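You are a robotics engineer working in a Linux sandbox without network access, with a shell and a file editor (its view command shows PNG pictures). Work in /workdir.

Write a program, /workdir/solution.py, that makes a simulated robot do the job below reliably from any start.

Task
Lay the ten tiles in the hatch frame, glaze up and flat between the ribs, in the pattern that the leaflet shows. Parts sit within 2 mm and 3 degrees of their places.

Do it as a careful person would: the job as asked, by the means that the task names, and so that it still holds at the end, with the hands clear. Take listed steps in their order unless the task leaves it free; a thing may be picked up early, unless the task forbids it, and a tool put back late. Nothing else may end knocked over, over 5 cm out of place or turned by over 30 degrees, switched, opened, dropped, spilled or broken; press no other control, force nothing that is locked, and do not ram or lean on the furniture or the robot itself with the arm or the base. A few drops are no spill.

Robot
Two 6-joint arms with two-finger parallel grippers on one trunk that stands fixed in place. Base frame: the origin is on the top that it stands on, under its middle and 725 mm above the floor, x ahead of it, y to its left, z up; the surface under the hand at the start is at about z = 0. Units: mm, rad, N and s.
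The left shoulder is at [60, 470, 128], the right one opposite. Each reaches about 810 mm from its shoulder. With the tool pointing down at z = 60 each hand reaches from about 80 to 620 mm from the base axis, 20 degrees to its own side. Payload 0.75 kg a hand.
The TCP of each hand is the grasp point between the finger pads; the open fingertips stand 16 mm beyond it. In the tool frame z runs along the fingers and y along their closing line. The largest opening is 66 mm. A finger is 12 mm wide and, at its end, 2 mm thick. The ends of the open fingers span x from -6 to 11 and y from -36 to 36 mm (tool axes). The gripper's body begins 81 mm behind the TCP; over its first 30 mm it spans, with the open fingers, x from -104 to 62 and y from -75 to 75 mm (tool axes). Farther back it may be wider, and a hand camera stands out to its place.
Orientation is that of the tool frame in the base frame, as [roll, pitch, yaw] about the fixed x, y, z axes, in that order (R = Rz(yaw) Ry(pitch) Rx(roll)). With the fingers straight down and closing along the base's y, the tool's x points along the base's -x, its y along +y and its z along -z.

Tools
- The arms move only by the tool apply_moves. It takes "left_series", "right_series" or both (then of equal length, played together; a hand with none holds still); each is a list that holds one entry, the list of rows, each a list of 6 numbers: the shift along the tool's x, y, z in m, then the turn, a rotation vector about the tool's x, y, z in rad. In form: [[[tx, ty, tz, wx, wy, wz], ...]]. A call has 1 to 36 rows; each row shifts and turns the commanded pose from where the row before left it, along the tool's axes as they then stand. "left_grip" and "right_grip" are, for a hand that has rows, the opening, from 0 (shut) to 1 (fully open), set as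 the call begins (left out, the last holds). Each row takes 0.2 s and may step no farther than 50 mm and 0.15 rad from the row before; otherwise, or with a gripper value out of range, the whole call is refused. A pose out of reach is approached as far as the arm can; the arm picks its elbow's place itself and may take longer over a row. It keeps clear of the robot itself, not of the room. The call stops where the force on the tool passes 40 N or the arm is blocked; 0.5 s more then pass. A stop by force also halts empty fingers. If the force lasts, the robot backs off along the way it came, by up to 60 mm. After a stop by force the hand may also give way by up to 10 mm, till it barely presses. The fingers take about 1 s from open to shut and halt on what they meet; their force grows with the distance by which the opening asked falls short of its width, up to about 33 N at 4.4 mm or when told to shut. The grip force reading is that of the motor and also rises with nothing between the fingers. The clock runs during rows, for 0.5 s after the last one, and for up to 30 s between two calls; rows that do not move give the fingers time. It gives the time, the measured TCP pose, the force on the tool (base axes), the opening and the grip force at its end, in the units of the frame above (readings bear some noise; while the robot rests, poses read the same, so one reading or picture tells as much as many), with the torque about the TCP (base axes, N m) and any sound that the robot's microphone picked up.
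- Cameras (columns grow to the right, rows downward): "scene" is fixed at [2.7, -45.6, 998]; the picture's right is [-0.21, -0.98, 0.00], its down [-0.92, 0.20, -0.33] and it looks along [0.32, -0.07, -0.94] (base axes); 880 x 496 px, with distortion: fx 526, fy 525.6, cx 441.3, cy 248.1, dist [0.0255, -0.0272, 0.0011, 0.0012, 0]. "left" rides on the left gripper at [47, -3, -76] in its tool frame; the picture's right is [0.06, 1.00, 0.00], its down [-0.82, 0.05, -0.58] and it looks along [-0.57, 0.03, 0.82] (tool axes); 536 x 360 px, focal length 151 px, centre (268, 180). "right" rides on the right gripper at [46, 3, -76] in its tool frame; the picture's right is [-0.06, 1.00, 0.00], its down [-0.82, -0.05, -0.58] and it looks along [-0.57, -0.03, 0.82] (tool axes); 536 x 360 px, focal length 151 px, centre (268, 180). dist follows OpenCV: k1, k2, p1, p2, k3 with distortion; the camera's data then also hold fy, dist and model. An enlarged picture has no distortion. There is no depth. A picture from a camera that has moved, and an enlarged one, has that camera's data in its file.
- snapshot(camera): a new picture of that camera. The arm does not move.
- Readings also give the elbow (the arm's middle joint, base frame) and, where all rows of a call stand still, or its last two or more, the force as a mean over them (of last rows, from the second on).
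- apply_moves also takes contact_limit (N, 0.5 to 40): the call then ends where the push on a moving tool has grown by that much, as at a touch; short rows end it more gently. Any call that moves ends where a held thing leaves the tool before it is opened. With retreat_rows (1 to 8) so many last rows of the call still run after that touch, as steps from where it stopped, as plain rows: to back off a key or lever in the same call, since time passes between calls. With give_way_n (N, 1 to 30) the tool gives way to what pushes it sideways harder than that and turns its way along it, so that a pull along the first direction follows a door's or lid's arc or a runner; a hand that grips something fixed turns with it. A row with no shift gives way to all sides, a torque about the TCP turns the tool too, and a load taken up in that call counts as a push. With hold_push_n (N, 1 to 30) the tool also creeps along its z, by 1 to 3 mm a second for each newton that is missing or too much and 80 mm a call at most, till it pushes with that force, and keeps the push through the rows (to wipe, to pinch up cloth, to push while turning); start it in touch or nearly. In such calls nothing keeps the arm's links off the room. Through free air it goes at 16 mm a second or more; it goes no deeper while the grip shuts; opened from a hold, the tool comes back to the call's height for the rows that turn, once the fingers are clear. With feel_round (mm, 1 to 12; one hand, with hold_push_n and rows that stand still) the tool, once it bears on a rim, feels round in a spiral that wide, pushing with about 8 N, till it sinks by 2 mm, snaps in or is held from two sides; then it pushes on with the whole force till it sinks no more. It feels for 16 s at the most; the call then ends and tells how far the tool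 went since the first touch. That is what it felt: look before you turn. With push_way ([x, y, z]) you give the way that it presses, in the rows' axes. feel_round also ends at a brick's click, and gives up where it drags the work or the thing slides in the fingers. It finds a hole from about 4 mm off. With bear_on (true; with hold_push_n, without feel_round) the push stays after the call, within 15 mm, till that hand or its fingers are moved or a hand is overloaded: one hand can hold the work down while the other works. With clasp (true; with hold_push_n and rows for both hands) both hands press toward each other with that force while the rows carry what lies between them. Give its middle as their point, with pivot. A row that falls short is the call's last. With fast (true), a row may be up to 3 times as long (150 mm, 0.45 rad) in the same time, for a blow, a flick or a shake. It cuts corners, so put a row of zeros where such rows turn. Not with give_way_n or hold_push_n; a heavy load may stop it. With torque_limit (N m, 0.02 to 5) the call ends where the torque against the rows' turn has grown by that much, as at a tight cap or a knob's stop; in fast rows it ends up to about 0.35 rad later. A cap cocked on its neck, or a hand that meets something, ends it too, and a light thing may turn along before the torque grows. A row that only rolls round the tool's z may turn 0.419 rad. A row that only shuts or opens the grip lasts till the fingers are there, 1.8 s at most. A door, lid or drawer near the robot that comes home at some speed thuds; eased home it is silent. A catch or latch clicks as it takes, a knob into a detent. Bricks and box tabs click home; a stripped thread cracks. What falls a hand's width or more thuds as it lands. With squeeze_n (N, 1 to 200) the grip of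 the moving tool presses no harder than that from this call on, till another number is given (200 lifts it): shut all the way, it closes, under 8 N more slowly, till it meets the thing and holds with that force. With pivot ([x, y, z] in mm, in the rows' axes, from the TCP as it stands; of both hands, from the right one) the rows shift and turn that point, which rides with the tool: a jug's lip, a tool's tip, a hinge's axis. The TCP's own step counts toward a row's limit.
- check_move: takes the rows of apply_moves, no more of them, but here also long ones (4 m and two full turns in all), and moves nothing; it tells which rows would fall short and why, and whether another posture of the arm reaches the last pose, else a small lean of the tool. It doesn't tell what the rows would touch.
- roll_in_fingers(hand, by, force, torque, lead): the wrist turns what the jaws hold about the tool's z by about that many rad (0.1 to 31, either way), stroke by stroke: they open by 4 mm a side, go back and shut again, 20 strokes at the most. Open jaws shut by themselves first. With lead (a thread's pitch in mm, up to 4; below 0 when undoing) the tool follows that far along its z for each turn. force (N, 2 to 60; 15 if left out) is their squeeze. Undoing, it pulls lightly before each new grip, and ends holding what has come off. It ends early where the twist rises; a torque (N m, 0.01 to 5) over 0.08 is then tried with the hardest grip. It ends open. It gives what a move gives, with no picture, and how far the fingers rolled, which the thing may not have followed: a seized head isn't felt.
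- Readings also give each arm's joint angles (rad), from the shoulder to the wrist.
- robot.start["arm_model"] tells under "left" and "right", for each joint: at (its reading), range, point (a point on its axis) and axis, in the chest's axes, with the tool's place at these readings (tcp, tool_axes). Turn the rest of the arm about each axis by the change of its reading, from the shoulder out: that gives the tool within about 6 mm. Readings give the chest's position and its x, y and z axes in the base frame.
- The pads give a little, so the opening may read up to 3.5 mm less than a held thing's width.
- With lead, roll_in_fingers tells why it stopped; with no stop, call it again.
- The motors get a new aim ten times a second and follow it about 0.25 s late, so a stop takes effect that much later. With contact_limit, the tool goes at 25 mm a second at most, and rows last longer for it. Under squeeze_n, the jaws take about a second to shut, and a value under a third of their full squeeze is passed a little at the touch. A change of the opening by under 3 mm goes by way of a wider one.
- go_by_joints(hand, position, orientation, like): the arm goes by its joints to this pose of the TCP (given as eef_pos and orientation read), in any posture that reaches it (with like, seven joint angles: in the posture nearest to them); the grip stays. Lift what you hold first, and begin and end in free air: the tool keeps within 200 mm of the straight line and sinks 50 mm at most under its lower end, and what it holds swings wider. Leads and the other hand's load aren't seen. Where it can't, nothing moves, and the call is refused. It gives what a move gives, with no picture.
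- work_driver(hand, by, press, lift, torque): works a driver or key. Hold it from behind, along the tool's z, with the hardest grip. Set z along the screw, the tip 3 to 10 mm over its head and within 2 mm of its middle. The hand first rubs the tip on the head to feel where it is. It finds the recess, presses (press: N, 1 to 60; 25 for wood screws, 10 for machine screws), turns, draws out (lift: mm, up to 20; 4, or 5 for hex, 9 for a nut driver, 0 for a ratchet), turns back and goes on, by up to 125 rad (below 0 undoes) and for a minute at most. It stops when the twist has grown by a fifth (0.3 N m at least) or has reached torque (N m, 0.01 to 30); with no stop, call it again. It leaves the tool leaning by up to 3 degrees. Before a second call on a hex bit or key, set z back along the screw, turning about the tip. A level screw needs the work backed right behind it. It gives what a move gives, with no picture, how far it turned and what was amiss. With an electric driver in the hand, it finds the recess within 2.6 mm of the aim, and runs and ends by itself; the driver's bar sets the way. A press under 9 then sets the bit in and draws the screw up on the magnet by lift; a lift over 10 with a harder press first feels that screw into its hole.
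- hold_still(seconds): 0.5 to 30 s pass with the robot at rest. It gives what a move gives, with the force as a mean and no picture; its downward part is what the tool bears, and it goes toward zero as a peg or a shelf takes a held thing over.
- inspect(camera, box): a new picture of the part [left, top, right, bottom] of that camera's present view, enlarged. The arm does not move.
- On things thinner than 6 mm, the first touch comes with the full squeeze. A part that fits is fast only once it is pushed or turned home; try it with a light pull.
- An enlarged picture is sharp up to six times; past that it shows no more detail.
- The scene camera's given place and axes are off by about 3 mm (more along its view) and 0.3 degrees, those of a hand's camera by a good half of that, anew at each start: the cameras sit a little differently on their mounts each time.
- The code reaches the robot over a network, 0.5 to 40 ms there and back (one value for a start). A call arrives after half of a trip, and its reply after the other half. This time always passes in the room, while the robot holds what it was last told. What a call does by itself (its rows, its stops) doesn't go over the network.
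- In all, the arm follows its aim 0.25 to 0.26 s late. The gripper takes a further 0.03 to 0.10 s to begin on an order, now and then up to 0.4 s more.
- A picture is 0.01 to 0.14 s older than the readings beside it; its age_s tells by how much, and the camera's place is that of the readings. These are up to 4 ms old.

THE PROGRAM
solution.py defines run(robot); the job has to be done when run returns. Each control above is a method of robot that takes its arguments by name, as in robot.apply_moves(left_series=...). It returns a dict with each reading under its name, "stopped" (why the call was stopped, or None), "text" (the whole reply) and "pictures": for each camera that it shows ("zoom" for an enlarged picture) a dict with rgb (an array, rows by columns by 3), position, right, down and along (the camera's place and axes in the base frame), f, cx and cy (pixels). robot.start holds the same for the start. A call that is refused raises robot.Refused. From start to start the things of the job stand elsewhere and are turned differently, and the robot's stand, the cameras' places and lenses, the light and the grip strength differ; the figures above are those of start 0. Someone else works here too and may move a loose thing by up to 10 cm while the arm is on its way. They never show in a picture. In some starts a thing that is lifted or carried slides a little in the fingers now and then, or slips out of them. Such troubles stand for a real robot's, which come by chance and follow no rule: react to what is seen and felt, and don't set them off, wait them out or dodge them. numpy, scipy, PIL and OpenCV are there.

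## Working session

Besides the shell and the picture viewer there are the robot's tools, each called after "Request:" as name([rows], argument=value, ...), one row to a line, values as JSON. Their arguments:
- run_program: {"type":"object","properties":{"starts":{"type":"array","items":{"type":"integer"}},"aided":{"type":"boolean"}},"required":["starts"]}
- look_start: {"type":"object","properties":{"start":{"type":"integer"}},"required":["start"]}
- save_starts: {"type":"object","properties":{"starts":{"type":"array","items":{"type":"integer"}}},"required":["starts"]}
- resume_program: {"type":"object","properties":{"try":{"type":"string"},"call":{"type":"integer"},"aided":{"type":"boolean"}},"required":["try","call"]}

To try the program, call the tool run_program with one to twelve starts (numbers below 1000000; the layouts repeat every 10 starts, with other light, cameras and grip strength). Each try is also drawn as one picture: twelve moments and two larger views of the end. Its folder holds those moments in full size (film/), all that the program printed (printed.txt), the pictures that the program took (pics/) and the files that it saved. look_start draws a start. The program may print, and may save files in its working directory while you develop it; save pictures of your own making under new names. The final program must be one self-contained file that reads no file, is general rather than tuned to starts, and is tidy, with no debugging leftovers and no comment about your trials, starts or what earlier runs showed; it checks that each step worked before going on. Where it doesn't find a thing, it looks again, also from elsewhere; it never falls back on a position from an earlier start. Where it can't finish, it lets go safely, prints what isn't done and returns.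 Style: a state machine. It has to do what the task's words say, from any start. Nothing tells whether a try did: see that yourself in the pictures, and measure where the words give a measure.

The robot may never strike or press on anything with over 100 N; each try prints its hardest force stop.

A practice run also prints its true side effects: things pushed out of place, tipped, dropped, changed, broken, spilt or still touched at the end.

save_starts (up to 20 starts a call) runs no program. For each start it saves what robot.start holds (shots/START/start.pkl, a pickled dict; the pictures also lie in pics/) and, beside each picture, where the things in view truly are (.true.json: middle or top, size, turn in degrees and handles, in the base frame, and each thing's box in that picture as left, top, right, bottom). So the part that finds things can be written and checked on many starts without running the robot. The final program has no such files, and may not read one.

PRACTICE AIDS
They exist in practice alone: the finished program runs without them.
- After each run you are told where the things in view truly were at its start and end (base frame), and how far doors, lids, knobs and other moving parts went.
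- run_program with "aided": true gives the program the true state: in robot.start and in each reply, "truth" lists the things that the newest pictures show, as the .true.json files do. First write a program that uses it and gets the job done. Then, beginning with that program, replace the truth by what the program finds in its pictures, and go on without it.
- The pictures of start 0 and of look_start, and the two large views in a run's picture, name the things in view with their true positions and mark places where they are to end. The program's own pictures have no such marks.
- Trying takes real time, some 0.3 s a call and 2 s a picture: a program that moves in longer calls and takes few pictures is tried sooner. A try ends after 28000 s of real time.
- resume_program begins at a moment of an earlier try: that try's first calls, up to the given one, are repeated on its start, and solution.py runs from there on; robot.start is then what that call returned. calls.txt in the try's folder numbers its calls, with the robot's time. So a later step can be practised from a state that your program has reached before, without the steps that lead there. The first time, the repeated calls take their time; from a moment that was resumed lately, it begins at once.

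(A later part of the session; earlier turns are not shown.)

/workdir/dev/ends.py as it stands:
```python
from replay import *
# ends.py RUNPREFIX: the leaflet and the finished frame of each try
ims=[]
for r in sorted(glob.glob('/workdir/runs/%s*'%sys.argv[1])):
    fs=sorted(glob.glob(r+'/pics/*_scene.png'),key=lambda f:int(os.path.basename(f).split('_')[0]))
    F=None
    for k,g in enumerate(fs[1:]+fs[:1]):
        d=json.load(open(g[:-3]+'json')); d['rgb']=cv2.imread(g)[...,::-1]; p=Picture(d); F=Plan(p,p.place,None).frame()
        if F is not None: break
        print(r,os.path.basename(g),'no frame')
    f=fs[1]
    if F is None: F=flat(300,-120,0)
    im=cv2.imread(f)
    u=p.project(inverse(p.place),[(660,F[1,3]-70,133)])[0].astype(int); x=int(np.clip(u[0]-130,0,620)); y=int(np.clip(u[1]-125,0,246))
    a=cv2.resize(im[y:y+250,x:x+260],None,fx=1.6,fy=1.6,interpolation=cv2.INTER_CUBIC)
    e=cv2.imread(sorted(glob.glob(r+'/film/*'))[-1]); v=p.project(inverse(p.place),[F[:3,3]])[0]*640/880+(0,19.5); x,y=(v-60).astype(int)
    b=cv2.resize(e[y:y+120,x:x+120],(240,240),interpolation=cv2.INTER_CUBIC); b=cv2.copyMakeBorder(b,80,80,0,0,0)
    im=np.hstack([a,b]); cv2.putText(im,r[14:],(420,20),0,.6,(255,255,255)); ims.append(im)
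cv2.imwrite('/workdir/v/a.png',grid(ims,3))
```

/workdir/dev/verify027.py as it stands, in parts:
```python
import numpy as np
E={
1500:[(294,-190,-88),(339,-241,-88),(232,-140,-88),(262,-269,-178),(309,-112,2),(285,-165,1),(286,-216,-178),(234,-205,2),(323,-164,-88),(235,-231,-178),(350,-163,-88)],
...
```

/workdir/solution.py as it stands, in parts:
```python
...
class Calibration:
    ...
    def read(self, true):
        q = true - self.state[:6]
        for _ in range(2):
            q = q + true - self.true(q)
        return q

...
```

Request:
run_program(starts=[4290,9631,17452,29963,43874,60285,75016,98327,215648,402759,633181,901243])

```text
start 4290: the program ran to its end; ended at 715 s after 469 calls; force stops 0; side effects: none; picture: runs/035_start4290/film.png
truly, at the start (base frame, mm): hatch frame middle [294.0, -190.0, 7.0], turned -88.0 degrees; long tile middle [260.0, -356.0, 5.0], turned 5.0 degrees; long tile middle [522.0, 86.0, 5.0], turned -60.0 degrees; long tile middle [469.0, -467.0, 5.0], turned -67.0 degrees; long tile middle [266.0, -13.0, 5.0], turned 25.0 degrees; square tile middle [211.0, -460.0, 5.0], turned -70.0 degrees; square tile middle [287.0, 184.0, 5.0], turned -63.0 degrees; narrow tile middle [351.0, 94.0, 5.0], turned -97.0 degrees; narrow tile middle [375.0, -346.0, 5.0], turned 15.0 degrees; narrow tile middle [181.0, 125.0, 5.0], turned 17.0 degrees; narrow tile middle [380.0, -445.0, 5.0], turned -12.0 degrees; leaflet middle [667.0, -254.0, 133.0], turned -86.0 degrees
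truly, at the end (base frame, mm): hatch frame middle [294.0, -190.0, 7.0], turned -88.0 degrees; long tile middle [339.0, -241.0, 13.0], turned -88.0 degrees; long tile middle [232.0, -140.0, 13.0], turned -88.0 degrees; long tile middle [261.0, -269.0, 13.0], turned -178.0 degrees; long tile middle [309.0, -112.0, 13.0], turned 2.0 degrees; square tile middle [284.0, -165.0, 13.0], turned 2.0 degrees; square tile middle [286.0, -217.0, 13.0], turned -178.0 degrees; narrow tile middle [234.0, -205.0, 13.0], turned -179.0 degrees; narrow tile middle [323.0, -164.0, 13.0], turned -88.0 degrees; narrow tile middle [235.0, -231.0, 13.0], turned -178.0 degrees; narrow tile middle [350.0, -163.0, 13.0], turned -88.0 degrees
All ten tiles are laid.

start 9631: the program ran to its end; ended at 675 s after 448 calls; force stops 0; side effects: none; picture: runs/035_start9631/film.png
truly, at the start (base frame, mm): hatch frame middle [279.0, -131.0, 7.0], turned -94.0 degrees; long tile middle [244.0, -306.0, 5.0], turned -14.0 degrees; long tile middle [521.0, 135.0, 5.0], turned -57.0 degrees; long tile middle [413.0, -519.0, 5.0], turned -69.0 degrees; long tile middle [183.0, 68.0, 5.0], turned -5.0 degrees; square tile middle [320.0, -490.0, 5.0], turned -75.0 degrees; square tile middle [334.0, 123.0, 5.0], turned -95.0 degrees; narrow tile middle [412.0, 84.0, 5.0], turned -52.0 degrees; narrow tile middle [352.0, -360.0, 5.0], turned 25.0 degrees; narrow tile middle [208.0, 192.0, 5.0], turned -1.0 degrees; narrow tile middle [266.0, -559.0, 5.0], turned 33.0 degrees; leaflet middle [623.0, -213.0, 133.0], turned -108.0 degrees
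truly, at the end (base frame, mm): hatch frame middle [279.0, -131.0, 7.0], turned -94.0 degrees; long tile middle [318.0, -186.0, 13.0], turned -95.0 degrees; long tile middle [223.0, -75.0, 13.0], turned -94.0 degrees; long tile middle [302.0, -55.0, 13.0], turned -4.0 degrees; long tile middle [239.0, -206.0, 13.0], turned 176.0 degrees; square tile middle [272.0, -105.0, 13.0], turned -5.0 degrees; square tile middle [269.0, -157.0, 13.0], turned -94.0 degrees; narrow tile middle [218.0, -139.0, 13.0], turned -5.0 degrees; narrow tile middle [311.0, -108.0, 13.0], turned 86.0 degrees; narrow tile middle [216.0, -166.0, 13.0], turned 176.0 degrees; narrow tile middle [338.0, -110.0, 13.0], turned 85.0 degrees
All ten tiles are laid.

start 17452: the program ran to its end; ended at 773 s after 461 calls; force stops 0; side effects: none; picture: runs/035_start17452/film.png
truly, at the start (base frame, mm): hatch frame middle [315.0, -111.0, 7.0], turned -101.0 degrees; long tile middle [261.0, -310.0, 5.0], turned 7.0 degrees; long tile middle [447.0, 170.0, 5.0], turned -105.0 degrees; long tile middle [419.0, -491.0, 5.0], turned -76.0 degrees; long tile middle [188.0, 75.0, 5.0], turned -4.0 degrees; square tile middle [316.0, -411.0, 5.0], turned -59.0 degrees; square tile middle [334.0, 177.0, 5.0], turned -126.0 degrees; narrow tile middle [274.0, 81.0, 5.0], turned -87.0 degrees; narrow tile middle [430.0, -349.0, 5.0], turned 20.0 degrees; narrow tile middle [198.0, 226.0, 5.0], turned 16.0 degrees; narrow tile middle [307.0, -578.0, 5.0], turned -16.0 degrees; leaflet middle [658.0, -221.0, 133.0], turned -95.0 degrees
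truly, at the end (base frame, mm): hatch frame middle [314.0, -112.0, 7.0], turned -101.0 degrees; long tile middle [347.0, -171.0, 13.0], turned -101.0 degrees; long tile middle [265.0, -50.0, 13.0], turned 79.0 degrees; long tile middle [346.0, -39.0, 13.0], turned 169.0 degrees; long tile middle [266.0, -182.0, 13.0], turned 169.0 degrees; square tile middle [311.0, -85.0, 13.0], turned -11.0 degrees; square tile middle [301.0, -136.0, 13.0], turned 169.0 degrees; narrow tile middle [253.0, -113.0, 13.0], turned -11.0 degrees; narrow tile middle [349.0, -92.0, 13.0], turned 80.0 degrees; narrow tile middle [248.0, -139.0, 13.0], turned 169.0 degrees; narrow tile middle [375.0, -97.0, 13.0], turned 79.0 degrees
grasp was interrupted: stopped in row 5 (right hand): the held thing left the tool; the commanded pose is now the measured one
All ten tiles are laid.

start 29963: the program ran to its end; ended at 795 s after 510 calls; force stops 0; side effects: none; picture: runs/035_start29963/film.png
truly, at the start (base frame, mm): hatch frame middle [289.0, -176.0, 7.0], turned -110.0 degrees; long tile middle [193.0, -386.0, 5.0], turned 12.0 degrees; long tile middle [473.0, 170.0, 5.0], turned -91.0 degrees; long tile middle [409.0, -482.0, 5.0], turned -116.0 degrees; long tile middle [175.0, 59.0, 5.0], turned 7.0 degrees; square tile middle [297.0, -396.0, 5.0], turned -54.0 degrees; square tile middle [383.0, 164.0, 5.0], turned -82.0 degrees; narrow tile middle [351.0, 34.0, 5.0], turned -53.0 degrees; narrow tile middle [472.0, -252.0, 5.0], turned -10.0 degrees; narrow tile middle [388.0, 274.0, 5.0], turned -24.0 degrees; narrow tile middle [373.0, -588.0, 5.0], turned 11.0 degrees; leaflet middle [660.0, -281.0, 133.0], turned -83.0 degrees
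truly, at the end (base frame, mm): hatch frame middle [289.0, -176.0, 7.0], turned -110.0 degrees; long tile middle [312.0, -239.0, 13.0], turned -110.0 degrees; long tile middle [250.0, -107.0, 13.0], turned -110.0 degrees; long tile middle [230.0, -237.0, 13.0], turned 160.0 degrees; long tile middle [332.0, -109.0, 13.0], turned -20.0 degrees; square tile middle [290.0, -149.0, 13.0], turned -20.0 degrees; square tile middle [272.0, -198.0, 13.0], turned -19.0 degrees; narrow tile middle [228.0, -168.0, 13.0], turned -20.0 degrees; narrow tile middle [219.0, -192.0, 13.0], turned -20.0 degrees; narrow tile middle [326.0, -162.0, 13.0], turned -110.0 degrees; narrow tile middle [351.0, -170.0, 13.0], turned 70.0 degrees; leaflet middle [660.0, -281.0, 133.0], turned -83.0 degrees
grasp was interrupted: stopped in row 5 (right hand): the held thing left the tool; the commanded pose is now the measured one
All ten tiles are laid.

start 43874: the program ran to its end; ended at 773 s after 455 calls; force stops 0; side effects: none; picture: runs/035_start43874/film.png
truly, at the start (base frame, mm): hatch frame middle [358.0, 73.0, 7.0], turned -124.0 degrees; long tile middle [152.0, -33.0, 5.0], turned -11.0 degrees; long tile middle [478.0, 437.0, 5.0], turned -95.0 degrees; long tile middle [430.0, -255.0, 5.0], turned -85.0 degrees; long tile middle [211.0, 272.0, 5.0], turned -2.0 degrees; square tile middle [278.0, -145.0, 5.0], turned -57.0 degrees; square tile middle [257.0, 432.0, 5.0], turned -95.0 degrees; narrow tile middle [483.0, 329.0, 5.0], turned -96.0 degrees; narrow tile middle [487.0, -107.0, 5.0], turned -31.0 degrees; narrow tile middle [341.0, 505.0, 5.0], turned 8.0 degrees; narrow tile middle [184.0, -248.0, 5.0], turned -22.0 degrees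; leaflet middle [680.0, 74.0, 133.0], turned -92.0 degrees
truly, at the end (base frame, mm): hatch frame middle [358.0, 73.0, 7.0], turned -124.0 degrees; long tile middle [365.0, 6.0, 13.0], turned -124.0 degrees; long tile middle [337.0, 149.0, 13.0], turned -124.0 degrees; long tile middle [286.0, 28.0, 13.0], turned -34.0 degrees; long tile middle [416.0, 128.0, 13.0], turned -34.0 degrees; square tile middle [366.0, 99.0, 13.0], turned 146.0 degrees; square tile middle [337.0, 57.0, 13.0], turned 146.0 degrees; narrow tile middle [301.0, 96.0, 13.0], turned 146.0 degrees; narrow tile middle [287.0, 74.0, 13.0], turned -33.0 degrees; narrow tile middle [398.0, 78.0, 13.0], turned -124.0 degrees; narrow tile middle [420.0, 64.0, 13.0], turned -124.0 degrees
set_down was interrupted: stopped in row 7 (left hand): the held thing left the tool; the commanded pose is now the measured one
All ten tiles are laid.

start 60285: the program ran to its end; ended at 749 s after 499 calls; force stops 0; side effects: none; picture: runs/035_start60285/film.png
truly, at the start (base frame, mm): hatch frame middle [305.0, -189.0, 7.0], turned -94.0 degrees; long tile middle [289.0, -378.0, 5.0], turned -5.0 degrees; long tile middle [423.0, 185.0, 5.0], turned -53.0 degrees; long tile middle [467.0, -527.0, 5.0], turned -90.0 degrees; long tile middle [314.0, 40.0, 5.0], turned 28.0 degrees; square tile middle [214.0, -488.0, 5.0], turned -49.0 degrees; square tile middle [291.0, 139.0, 5.0], turned -83.0 degrees; narrow tile middle [459.0, 70.0, 5.0], turned -105.0 degrees; narrow tile middle [489.0, -358.0, 5.0], turned 26.0 degrees; narrow tile middle [290.0, 257.0, 5.0], turned -26.0 degrees; narrow tile middle [283.0, -560.0, 5.0], turned -8.0 degrees; leaflet middle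 [659.0, -221.0, 133.0], turned -89.0 degrees
truly, at the end (base frame, mm): hatch frame middle [305.0, -189.0, 7.0], turned -94.0 degrees; long tile middle [344.0, -244.0, 13.0], turned -94.0 degrees; long tile middle [249.0, -134.0, 13.0], turned -94.0 degrees; long tile middle [265.0, -265.0, 13.0], turned 176.0 degrees; long tile middle [328.0, -113.0, 13.0], turned 176.0 degrees; square tile middle [299.0, -163.0, 13.0], turned -4.0 degrees; square tile middle [295.0, -215.0, 13.0], turned -94.0 degrees; narrow tile middle [244.0, -198.0, 13.0], turned -4.0 degrees; narrow tile middle [242.0, -224.0, 13.0], turned -4.0 degrees; narrow tile middle [337.0, -166.0, 13.0], turned -94.0 degrees; narrow tile middle [364.0, -168.0, 13.0], turned 86.0 degrees
grasp was interrupted: a pose was out of reach
All ten tiles are laid.

start 75016: the program ran to its end; ended at 809 s after 488 calls; force stops 0; side effects: none; picture: runs/035_start75016/film.png
truly, at the start (base frame, mm): hatch frame middle [329.0, 67.0, 7.0], turned -102.0 degrees; long tile middle [284.0, -122.0, 5.0], turned 7.0 degrees; long tile middle [487.0, 330.0, 5.0], turned -74.0 degrees; long tile middle [505.0, -148.0, 5.0], turned -89.0 degrees; long tile middle [137.0, 249.0, 5.0], turned 30.0 degrees; square tile middle [350.0, -223.0, 5.0], turned -84.0 degrees; square tile middle [358.0, 400.0, 5.0], turned -106.0 degrees; narrow tile middle [372.0, 258.0, 5.0], turned -110.0 degrees; narrow tile middle [415.0, -133.0, 5.0], turned -3.0 degrees; narrow tile middle [302.0, 488.0, 5.0], turned 25.0 degrees; narrow tile middle [447.0, -315.0, 5.0], turned -16.0 degrees; leaflet middle [678.0, 19.0, 133.0], turned -88.0 degrees
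truly, at the end (base frame, mm): hatch frame middle [329.0, 67.0, 7.0], turned -102.0 degrees; long tile middle [361.0, 7.0, 13.0], turned -102.0 degrees; long tile middle [281.0, 130.0, 13.0], turned 78.0 degrees; long tile middle [279.0, -2.0, 13.0], turned -12.0 degrees; long tile middle [362.0, 139.0, 13.0], turned 168.0 degrees; square tile middle [326.0, 95.0, 13.0], turned -102.0 degrees; square tile middle [315.0, 44.0, 13.0], turned 168.0 degrees; narrow tile middle [390.0, 80.0, 13.0], turned -102.0 degrees; narrow tile middle [262.0, 42.0, 13.0], turned -12.0 degrees; narrow tile middle [364.0, 86.0, 13.0], turned 78.0 degrees; narrow tile middle [268.0, 67.0, 13.0], turned -12.0 degrees
set_down was interrupted: stopped in row 9 (right hand): the held thing left the tool; the commanded pose is now the measured one
carry_over was interrupted: stopped in row 9 (left hand): the held thing left the tool; the commanded pose is now the measured one
grasp was interrupted: stopped in row 5 (right hand): the held thing left the tool; the commanded pose is now the measured one
grasp was interrupted: stopped in row 5 (right hand): the held thing left the tool; the commanded pose is now the measured one
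All ten tiles are laid.

start 98327: the program ran to its end; ended at 706 s after 416 calls; force stops 0; side effects: none; picture: runs/035_start98327/film.png
truly, at the start (base frame, mm): hatch frame middle [321.0, -71.0, 7.0], turned -87.0 degrees; long tile middle [296.0, -265.0, 5.0], turned 18.0 degrees; long tile middle [474.0, 254.0, 5.0], turned -105.0 degrees; long tile middle [448.0, -390.0, 5.0], turned -105.0 degrees; long tile middle [237.0, 136.0, 5.0], turned 7.0 degrees; square tile middle [255.0, -359.0, 5.0], turned -80.0 degrees; square tile middle [282.0, 220.0, 5.0], turned -99.0 degrees; narrow tile middle [370.0, 171.0, 5.0], turned -85.0 degrees; narrow tile middle [452.0, -236.0, 5.0], turned -17.0 degrees; narrow tile middle [185.0, 254.0, 5.0], turned -35.0 degrees; narrow tile middle [348.0, -392.0, 5.0], turned -23.0 degrees; leaflet middle [661.0, -113.0, 133.0], turned -96.0 degrees
truly, at the end (base frame, mm): hatch frame middle [321.0, -71.0, 7.0], turned -87.0 degrees; long tile middle [367.0, -120.0, 13.0], turned -87.0 degrees; long tile middle [257.0, -23.0, 13.0], turned -86.0 degrees; long tile middle [290.0, -150.0, 13.0], turned 3.0 degrees; long tile middle [333.0, 8.0, 13.0], turned 3.0 degrees; square tile middle [310.0, -46.0, 13.0], turned 4.0 degrees; square tile middle [314.0, -97.0, 13.0], turned -177.0 degrees; narrow tile middle [261.0, -87.0, 13.0], turned 3.0 degrees; narrow tile middle [349.0, -44.0, 13.0], turned -87.0 degrees; narrow tile middle [262.0, -113.0, 13.0], turned 4.0 degrees; narrow tile middle [376.0, -42.0, 13.0], turned -87.0 degrees
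carry_over was interrupted: stopped in row 11 (left hand): the held thing left the tool; the commanded pose is now the measured one
All ten tiles are laid.

start 215648: the program ran to its end; ended at 755 s after 495 calls; force stops 0; side effects: none; picture: runs/035_start215648/film.png
truly, at the start (base frame, mm): hatch frame middle [351.0, -144.0, 7.0], turned -98.0 degrees; long tile middle [162.0, -330.0, 5.0], turned -2.0 degrees; long tile middle [525.0, 144.0, 5.0], turned -101.0 degrees; long tile middle [488.0, -403.0, 5.0], turned -92.0 degrees; long tile middle [272.0, 32.0, 5.0], turned -1.0 degrees; square tile middle [266.0, -433.0, 5.0], turned -110.0 degrees; square tile middle [422.0, 185.0, 5.0], turned -119.0 degrees; narrow tile middle [460.0, 21.0, 5.0], turned -77.0 degrees; narrow tile middle [402.0, -398.0, 5.0], turned -27.0 degrees; narrow tile middle [281.0, 201.0, 5.0], turned 14.0 degrees; narrow tile middle [370.0, -515.0, 5.0], turned 25.0 degrees; leaflet middle [641.0, -235.0, 133.0], turned -92.0 degrees
truly, at the end (base frame, mm): hatch frame middle [351.0, -144.0, 7.0], turned -98.0 degrees; long tile middle [387.0, -201.0, 13.0], turned -98.0 degrees; long tile middle [297.0, -85.0, 13.0], turned 83.0 degrees; long tile middle [307.0, -217.0, 13.0], turned -8.0 degrees; long tile middle [378.0, -69.0, 13.0], turned -7.0 degrees; square tile middle [345.0, -118.0, 13.0], turned -8.0 degrees; square tile middle [339.0, -169.0, 13.0], turned -8.0 degrees; narrow tile middle [289.0, -149.0, 13.0], turned -8.0 degrees; narrow tile middle [384.0, -123.0, 13.0], turned -97.0 degrees; narrow tile middle [286.0, -175.0, 13.0], turned 172.0 degrees; narrow tile middle [410.0, -126.0, 13.0], turned 82.0 degrees
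All ten tiles are laid.

start 402759: the program ran to its end; ended at 743 s after 464 calls; force stops 0; side effects: none; picture: runs/035_start402759/film.png
truly, at the start (base frame, mm): hatch frame middle [335.0, -118.0, 7.0], turned -92.0 degrees; long tile middle [395.0, -291.0, 5.0], turned -2.0 degrees; long tile middle [454.0, 200.0, 5.0], turned -91.0 degrees; long tile middle [394.0, -533.0, 5.0], turned -81.0 degrees; long tile middle [153.0, 52.0, 5.0], turned -13.0 degrees; square tile middle [269.0, -408.0, 5.0], turned -87.0 degrees; square tile middle [177.0, 177.0, 5.0], turned -114.0 degrees; narrow tile middle [318.0, 129.0, 5.0], turned -119.0 degrees; narrow tile middle [421.0, -375.0, 5.0], turned -23.0 degrees; narrow tile middle [354.0, 196.0, 5.0], turned 36.0 degrees; narrow tile middle [296.0, -597.0, 5.0], turned -4.0 degrees; leaflet middle [614.0, -256.0, 133.0], turned -105.0 degrees
truly, at the end (base frame, mm): hatch frame middle [335.0, -118.0, 7.0], turned -92.0 degrees; long tile middle [377.0, -171.0, 13.0], turned 88.0 degrees; long tile middle [276.0, -64.0, 13.0], turned 89.0 degrees; long tile middle [354.0, -41.0, 13.0], turned -1.0 degrees; long tile middle [298.0, -195.0, 13.0], turned 179.0 degrees; square tile middle [327.0, -92.0, 13.0], turned -2.0 degrees; square tile middle [326.0, -143.0, 13.0], turned -92.0 degrees; narrow tile middle [274.0, -129.0, 13.0], turned 178.0 degrees; narrow tile middle [366.0, -92.0, 13.0], turned -92.0 degrees; narrow tile middle [274.0, -155.0, 13.0], turned 179.0 degrees; narrow tile middle [392.0, -94.0, 13.0], turned 88.0 degrees; leaflet middle [614.0, -256.0, 133.0], turned -105.0 degrees
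All ten tiles are laid.

start 633181: the program ran to its end; ended at 764 s after 498 calls; force stops 0; side effects: none; picture: runs/035_start633181/film.png
truly, at the start (base frame, mm): hatch frame middle [279.0, -131.0, 7.0], turned -94.0 degrees; long tile middle [244.0, -306.0, 5.0], turned -14.0 degrees; long tile middle [521.0, 135.0, 5.0], turned -57.0 degrees; long tile middle [413.0, -519.0, 5.0], turned -69.0 degrees; long tile middle [183.0, 68.0, 5.0], turned -5.0 degrees; square tile middle [320.0, -490.0, 5.0], turned -75.0 degrees; square tile middle [334.0, 123.0, 5.0], turned -95.0 degrees; narrow tile middle [412.0, 84.0, 5.0], turned -52.0 degrees; narrow tile middle [352.0, -360.0, 5.0], turned 25.0 degrees; narrow tile middle [208.0, 192.0, 5.0], turned -1.0 degrees; narrow tile middle [266.0, -559.0, 5.0], turned 33.0 degrees; leaflet middle [623.0, -213.0, 133.0], turned -108.0 degrees
truly, at the end (base frame, mm): hatch frame middle [279.0, -131.0, 7.0], turned -94.0 degrees; long tile middle [318.0, -186.0, 13.0], turned -95.0 degrees; long tile middle [223.0, -75.0, 13.0], turned 86.0 degrees; long tile middle [303.0, -55.0, 13.0], turned -5.0 degrees; long tile middle [238.0, -206.0, 13.0], turned 176.0 degrees; square tile middle [273.0, -105.0, 13.0], turned -5.0 degrees; square tile middle [269.0, -157.0, 13.0], turned -95.0 degrees; narrow tile middle [218.0, -139.0, 13.0], turned -5.0 degrees; narrow tile middle [312.0, -108.0, 13.0], turned 85.0 degrees; narrow tile middle [216.0, -166.0, 13.0], turned 176.0 degrees; narrow tile middle [338.0, -110.0, 13.0], turned 85.0 degrees
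carry_over was interrupted: stopped in row 10 (left hand): the held thing left the tool; the commanded pose is now the measured one
All ten tiles are laid.

start 901243: the program ran to its end; ended at 728 s after 478 calls; force stops 0; side effects: none; picture: runs/035_start901243/film.png
truly, at the start (base frame, mm): hatch frame middle [289.0, -176.0, 7.0], turned -110.0 degrees; long tile middle [193.0, -386.0, 5.0], turned 12.0 degrees; long tile middle [473.0, 170.0, 5.0], turned -91.0 degrees; long tile middle [409.0, -482.0, 5.0], turned -116.0 degrees; long tile middle [175.0, 59.0, 5.0], turned 7.0 degrees; square tile middle [297.0, -396.0, 5.0], turned -54.0 degrees; square tile middle [383.0, 164.0, 5.0], turned -82.0 degrees; narrow tile middle [351.0, 34.0, 5.0], turned -53.0 degrees; narrow tile middle [472.0, -252.0, 5.0], turned -10.0 degrees; narrow tile middle [388.0, 274.0, 5.0], turned -24.0 degrees; narrow tile middle [373.0, -588.0, 5.0], turned 11.0 degrees; leaflet middle [660.0, -281.0, 133.0], turned -83.0 degrees
truly, at the end (base frame, mm): hatch frame middle [289.0, -176.0, 7.0], turned -110.0 degrees; long tile middle [250.0, -107.0, 13.0], turned 71.0 degrees; long tile middle [313.0, -240.0, 13.0], turned -110.0 degrees; long tile middle [332.0, -108.0, 13.0], turned 161.0 degrees; long tile middle [231.0, -238.0, 13.0], turned 160.0 degrees; square tile middle [289.0, -149.0, 13.0], turned -20.0 degrees; square tile middle [273.0, -198.0, 13.0], turned -20.0 degrees; narrow tile middle [228.0, -167.0, 13.0], turned -20.0 degrees; narrow tile middle [326.0, -162.0, 13.0], turned -109.0 degrees; narrow tile middle [219.0, -193.0, 13.0], turned 159.0 degrees; narrow tile middle [352.0, -170.0, 13.0], turned 70.0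 degrees; leaflet middle [660.0, -281.0, 133.0], turned -83.0 degrees
All ten tiles are laid.
```

```bash
cd /workdir; cmp solution.py dev/sol_035.py && echo "solution.py is the version that ran"; cmp solution.py runs/035_start4290/solution.py && echo same_as_run
python3 - <<'E'
s=open('dev/verify027.py').read()
new='''E={
4290:[(294,-190,-88),(339,-241,-88),(232,-140,-88),(261,-269,-178),(309,-112,2),(284,-165,2),(286,-217,-178),(234,-205,-179),(323,-164,-88),(235,-231,-178),(350,-163,-88)],
9631:[(279,-131,-94),(318,-186,-95),(223,-75,-94),(302,-55,-4),(239,-206,176),(272,-105,-5),(269,-157,-94),(218,-139,-5),(311,-108,86),(216,-166,176),(338,-110,85)],
17452:[(314,-112,-101),(347,-171,-101),(265,-50,79),(346,-39,169),(266,-182,169),(311,-85,-11),(301,-136,169),(253,-113,-11),(349,-92,80),(248,-139,169),(375,-97,79)],
29963:[(289,-176,-110),(312,-239,-110),(250,-107,-110),(230,-237,160),(332,-109,-20),(290,-149,-20),(272,-198,-19),(228,-168,-20),(219,-192,-20),(326,-162,-110),(351,-170,70)],
43874:[(358,73,-124),(365,6,-124),(337,149,-124),(286,28,-34),(416,128,-34),(366,99,146),(337,57,146),(301,96,146),(287,74,-33),(398,78,-124),(420,64,-124)],
60285:[(305,-189,-94),(344,-244,-94),(249,-134,-94),(265,-265,176),(328,-113,176),(299,-163,-4),(295,-215,-94),(244,-198,-4),(242,-224,-4),(337,-166,-94),(364,-168,86)],
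75016:[(329,67,-102),(361,7,-102),(281,130,78),(279,-2,-12),(362,139,168),(326,95,-102),(315,44,168),(390,80,-102),(262,42,-12),(364,86,78),(268,67,-12)],
98327:[(321,-71,-87),(367,-120,-87),(257,-23,-86),(290,-150,3),(333,8,3),(310,-46,4),(314,-97,-177),(261,-87,3),(349,-44,-87),(262,-113,4),(376,-42,-87)],
215648:[(351,-144,-98),(387,-201,-98),(297,-85,83),(307,-217,-8),(378,-69,-7),(345,-118,-8),(339,-169,-8),(289,-149,-8),(384,-123,-97),(286,-175,172),(410,-126,82)],
402759:[(335,-118,-92),(377,-171,88),(276,-64,89),(354,-41,-1),(298,-195,179),(327,-92,-2),(326,-143,-92),(274,-129,178),(366,-92,-92),(274,-155,179),(392,-94,88)],
633181:[(279,-131,-94),(318,-186,-95),(223,-75,86),(303,-55,-5),(238,-206,176),(273,-105,-5),(269,-157,-95),(218,-139,-5),(312,-108,85),(216,-166,176),(338,-110,85)],
901243:[(289,-176,-110),(250,-107,71),(313,-240,-110),(332,-108,161),(231,-238,160),(289,-149,-20),(273,-198,-20),(228,-167,-20),(326,-162,-109),(219,-193,159),(352,-170,70)]}
'''
open('dev/verify035.py','w').write('import numpy as np\n'+new+s[s.index('S=['):])
E
python3 dev/verify035.py; cd dev; python3 ends.py 035; for r in ../runs/035*; do echo $r $(grep -c "left the tool" $r/printed.txt); done
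```

```text
solution.py is the version that ran
same_as_run
4290 10 max off 1.3 mm max turn 1 [0.6 0.3 1.3 0.6 0.9 0.8 0.1 1.2 0.1 1.1] teal teal cream cream blue yellow black red red black
9631 10 max off 1.3 mm max turn 1 [0.8 0.7 0.6 0.4 0.6 0.7 0.8 0.8 0.3 1.3] teal teal cream cream blue yellow black red red black
17452 10 max off 0.9 mm max turn 1 [0.4 0.8 0.2 0.7 0.4 0.3 0.9 0.3 0.9 0.6] teal teal cream cream blue yellow black red red black
29963 10 max off 0.9 mm max turn 1 [0.7 0.6 0.5 0.3 0.4 0.5 0.6 0.2 0.6 0.9] teal teal cream cream blue yellow black red red black
43874 10 max off 1.2 mm max turn 1 [0.4 0.9 0.4 0.2 0.6 1.  0.4 1.1 0.5 1.2] teal teal cream cream blue yellow black red red black
60285 10 max off 1.3 mm max turn 0 [0.8 1.3 0.6 0.6 0.9 0.7 0.4 0.3 0.8 1.3] teal teal cream cream blue yellow black red red black
75016 10 max off 0.9 mm max turn 0 [0.3 0.6 0.1 0.7 0.8 0.7 0.8 0.6 0.3 0.9] teal teal cream cream blue yellow black red red black
98327 10 max off 1.4 mm max turn 1 [0.7 1.2 0.9 1.4 1.3 0.4 0.3 1.2 0.6 0.1] teal teal cream cream blue yellow black red red black
215648 10 max off 1.6 mm max turn 1 [0.6 1.6 1.2 1.2 1.5 0.4 0.6 1.  0.9 0.6] teal teal cream cream blue yellow black red red black
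402759 10 max off 1.3 mm max turn 1 [0.6 0.4 1.3 0.3 0.5 0.8 0.1 1.1 0.8 0.4] teal teal cream cream blue yellow black red red black
633181 10 max off 1.3 mm max turn 1 [0.8 0.7 1.2 1.2 0.9 0.7 0.8 1.1 0.3 1.3] teal teal cream cream blue yellow black red red black
901243 10 max off 1.4 mm max turn 1 [0.6 0.9 0.7 1.2 1.  1.  0.6 0.6 1.1 1.4] teal teal cream cream blue yellow black red red black
../runs/035_start17452 1
../runs/035_start215648 0
../runs/035_start29963 1
../runs/035_start402759 0
../runs/035_start4290 0
../runs/035_start43874 1
../runs/035_start60285 0
../runs/035_start633181 1
../runs/035_start75016 4
../runs/035_start901243 0
../runs/035_start9631 0
../runs/035_start98327 1
```

View /workdir/v/a.png

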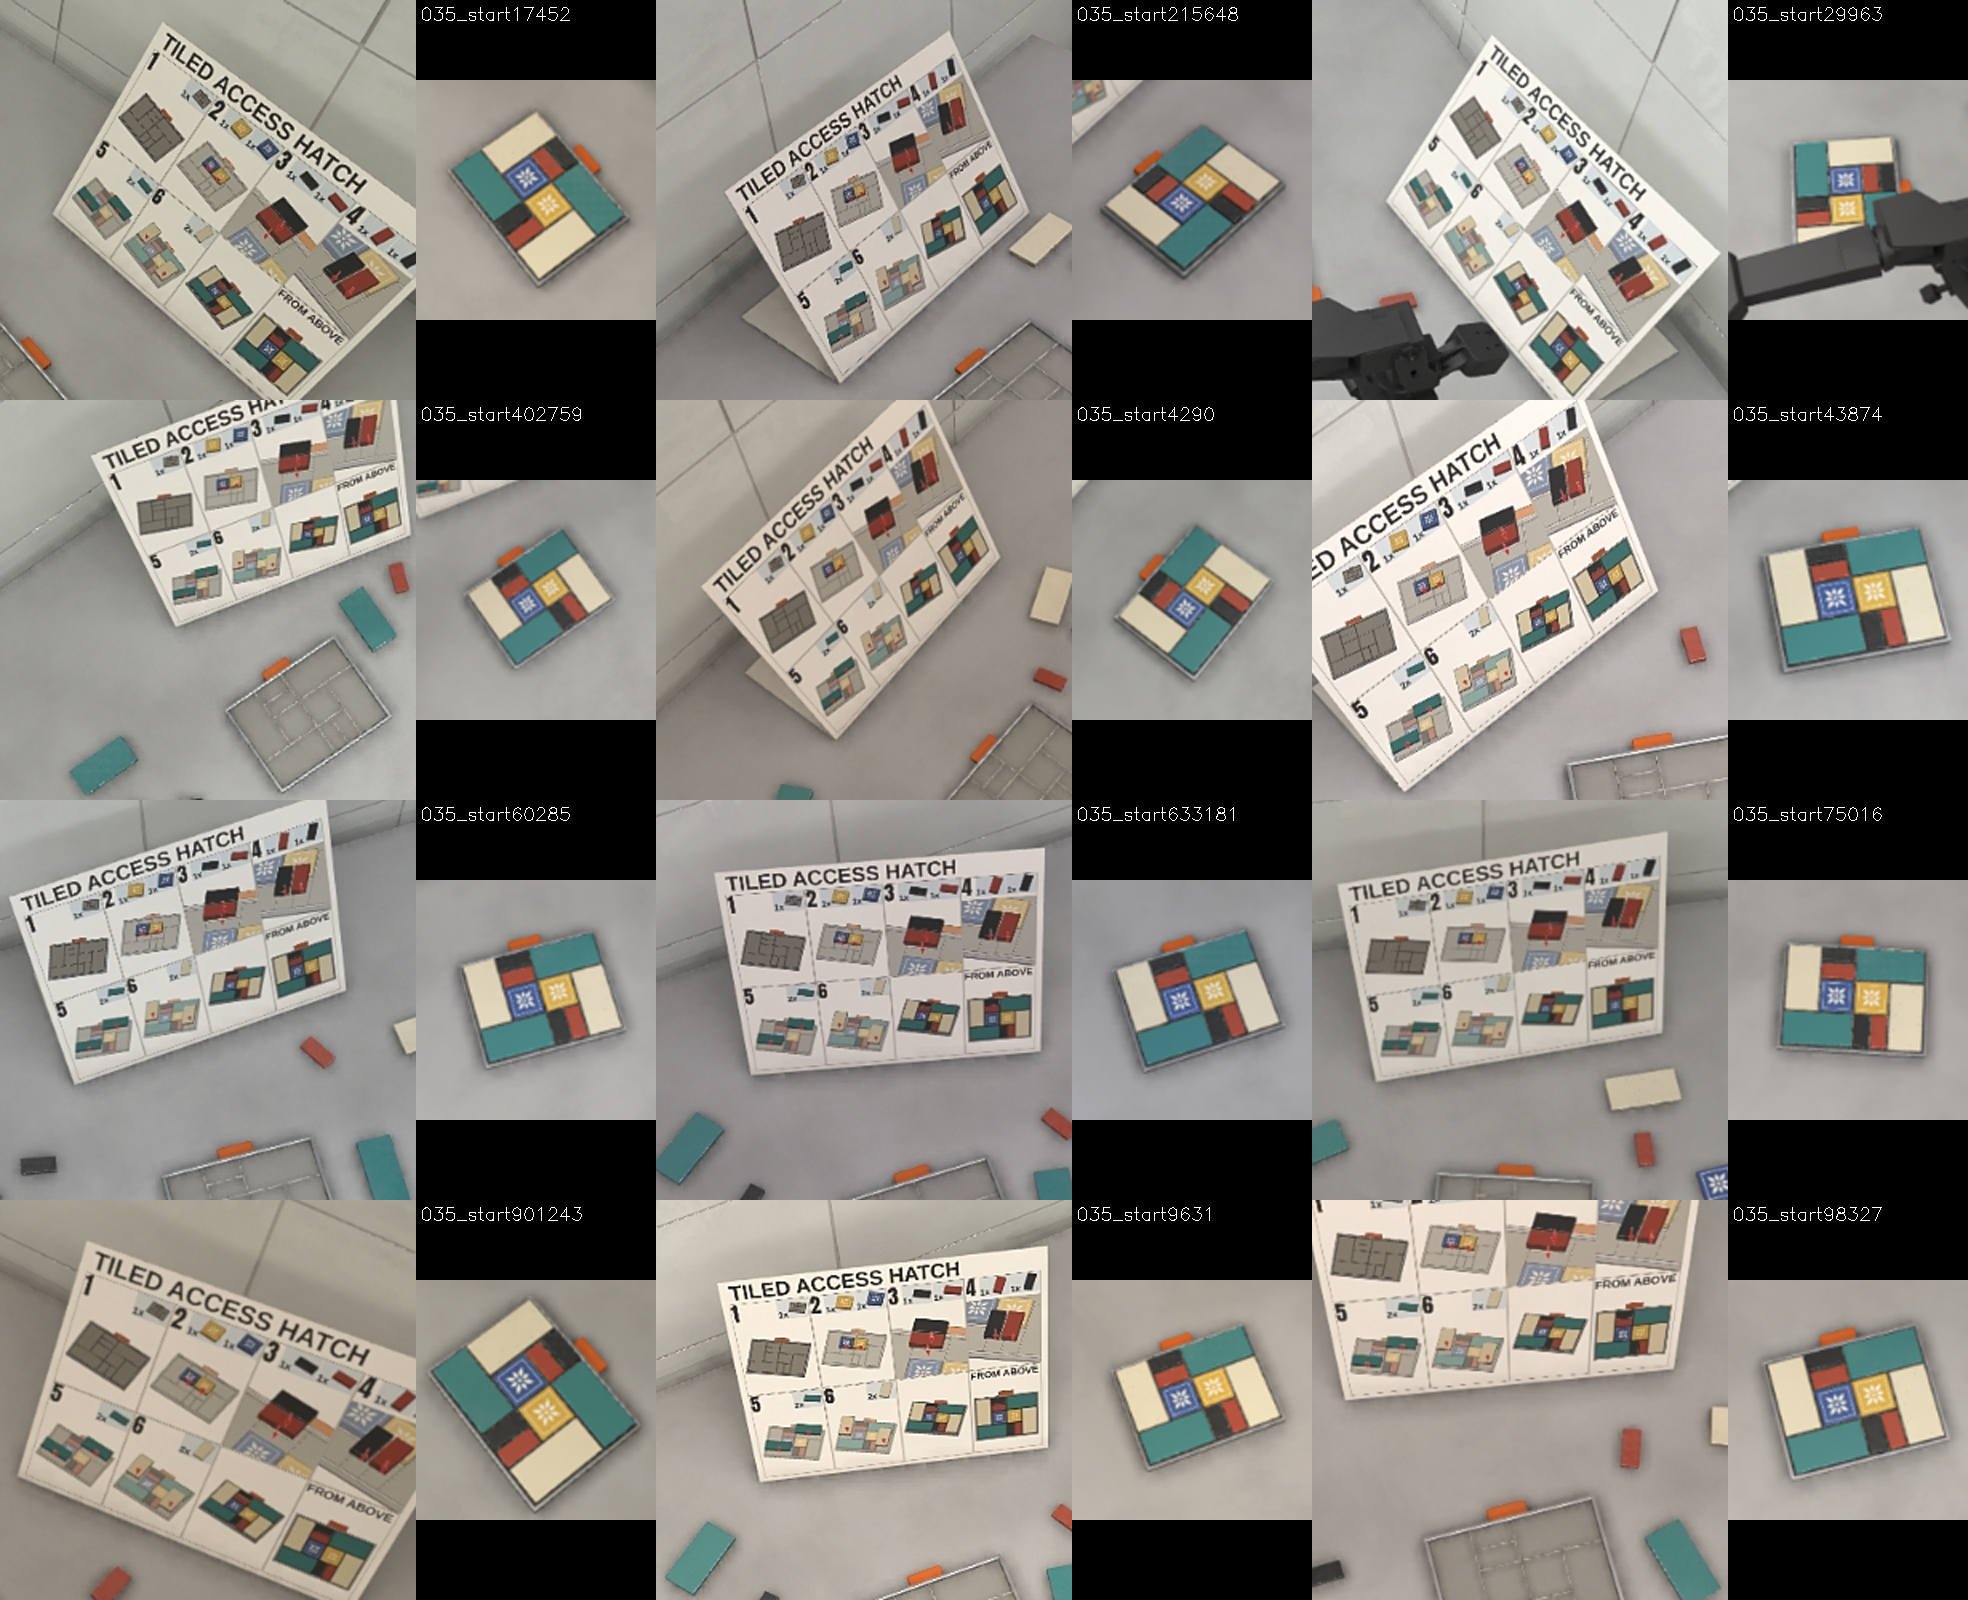

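```bash
cd /workdir; grep -n -i "out of reach" runs/035_start60285/calls.txt | cut -c1-400; grep -n "#" solution.py | grep -i "trial\|start [0-9]\|run [0-9]\|debug\|earlier\|todo"; grep -n "print(" solution.py; awk 'length>120' solution.py | wc -l; python3 - <<'E'
import ast,re
s=open('/workdir/solution.py').read(); t=ast.parse(s)
names=[n.name for n in ast.walk(t) if isinstance(n,(ast.FunctionDef,ast.ClassDef))]+[x.id for n in t.body if isinstance(n,ast.Assign) for g in n.targets for x in ast.walk(g) if isinstance(x,ast.Name)]
print('unused:',[n for n in set(names) if len(re.findall(r'\b'+n+r'\b',s))<2 and not n.startswith('__')])
E
```

```text
1169:def footprint(colour, place, margin=0.0):
1238:        points = footprint(tile.colour, inverse(self.frame @ slot_pose(slot)) @ tile.place, -3)
1308:        room = self.room(np.vstack([footprint(tile.colour, ahead), carry(raised(hand, -12), BODY)]), tile).min()
1349:            if self.room(np.array([footprint(tile.colour, place) for place in way]), tile).min() > 2:
1352:                cost += (max(0, 25 - self.room(footprint(tile.colour, way[-1]), tile).min()) / 5) ** 2
1359:        ring = footprint(colour, np.eye(4))
1460:                print(f"{state.__name__} was interrupted: {reason}")
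1465:        print("Not done: no tile was seen seated for " + ", ".join(missing) if missing else "All ten tiles are laid.")
1589:            crowded = world.room(footprint(colour, level(place)), self.tile).min() < 6
1889:        if self.world.room(footprint(self.tile.colour, place)).min() < 3:
0
unused: []
```

```bash
cd /workdir; ls runs/035_start29963/film; ls runs/035_start29963/pics | grep png | sort -n | tail -6; python3 - <<'E'
import cv2,glob,os,numpy as np
fs=sorted(glob.glob('/workdir/runs/035_start29963/pics/*.png'),key=lambda f:int(os.path.basename(f).split('_')[0]))
fs=[f for f in fs if 'scene' not in f][-4:]
ims=[cv2.resize(cv2.imread(f),(800,540)) for f in fs]
cv2.imwrite('/workdir/v/b.png',np.vstack([np.hstack(ims[:2]),np.hstack(ims[2:])])); print(fs)
E
```

```text
00_0s.png
01_36s.png
02_80s.png
03_119s.png
04_162s.png
05_217s.png
06_329s.png
07_451s.png
08_538s.png
09_613s.png
10_704s.png
11_795s.png
545_zoom.png
547_zoom.png
549_zoom.png
552_zoom.png
554_zoom.png
556_zoom.png
['/workdir/runs/035_start29963/pics/549_zoom.png', '/workdir/runs/035_start29963/pics/552_zoom.png', '/workdir/runs/035_start29963/pics/554_zoom.png', '/workdir/runs/035_start29963/pics/556_zoom.png']
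```

View /workdir/runs/035_start29963/film.png

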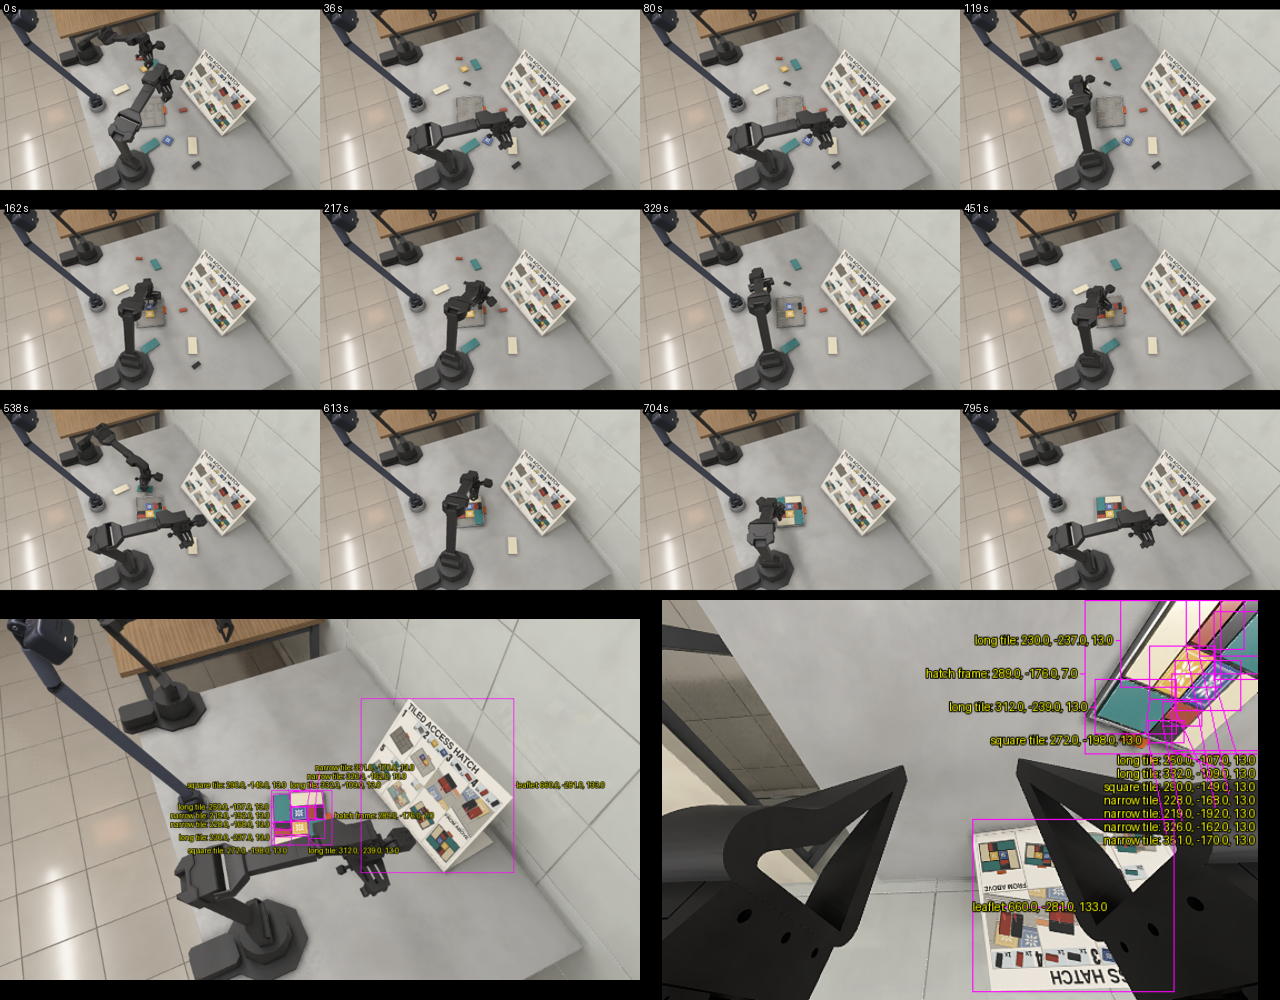

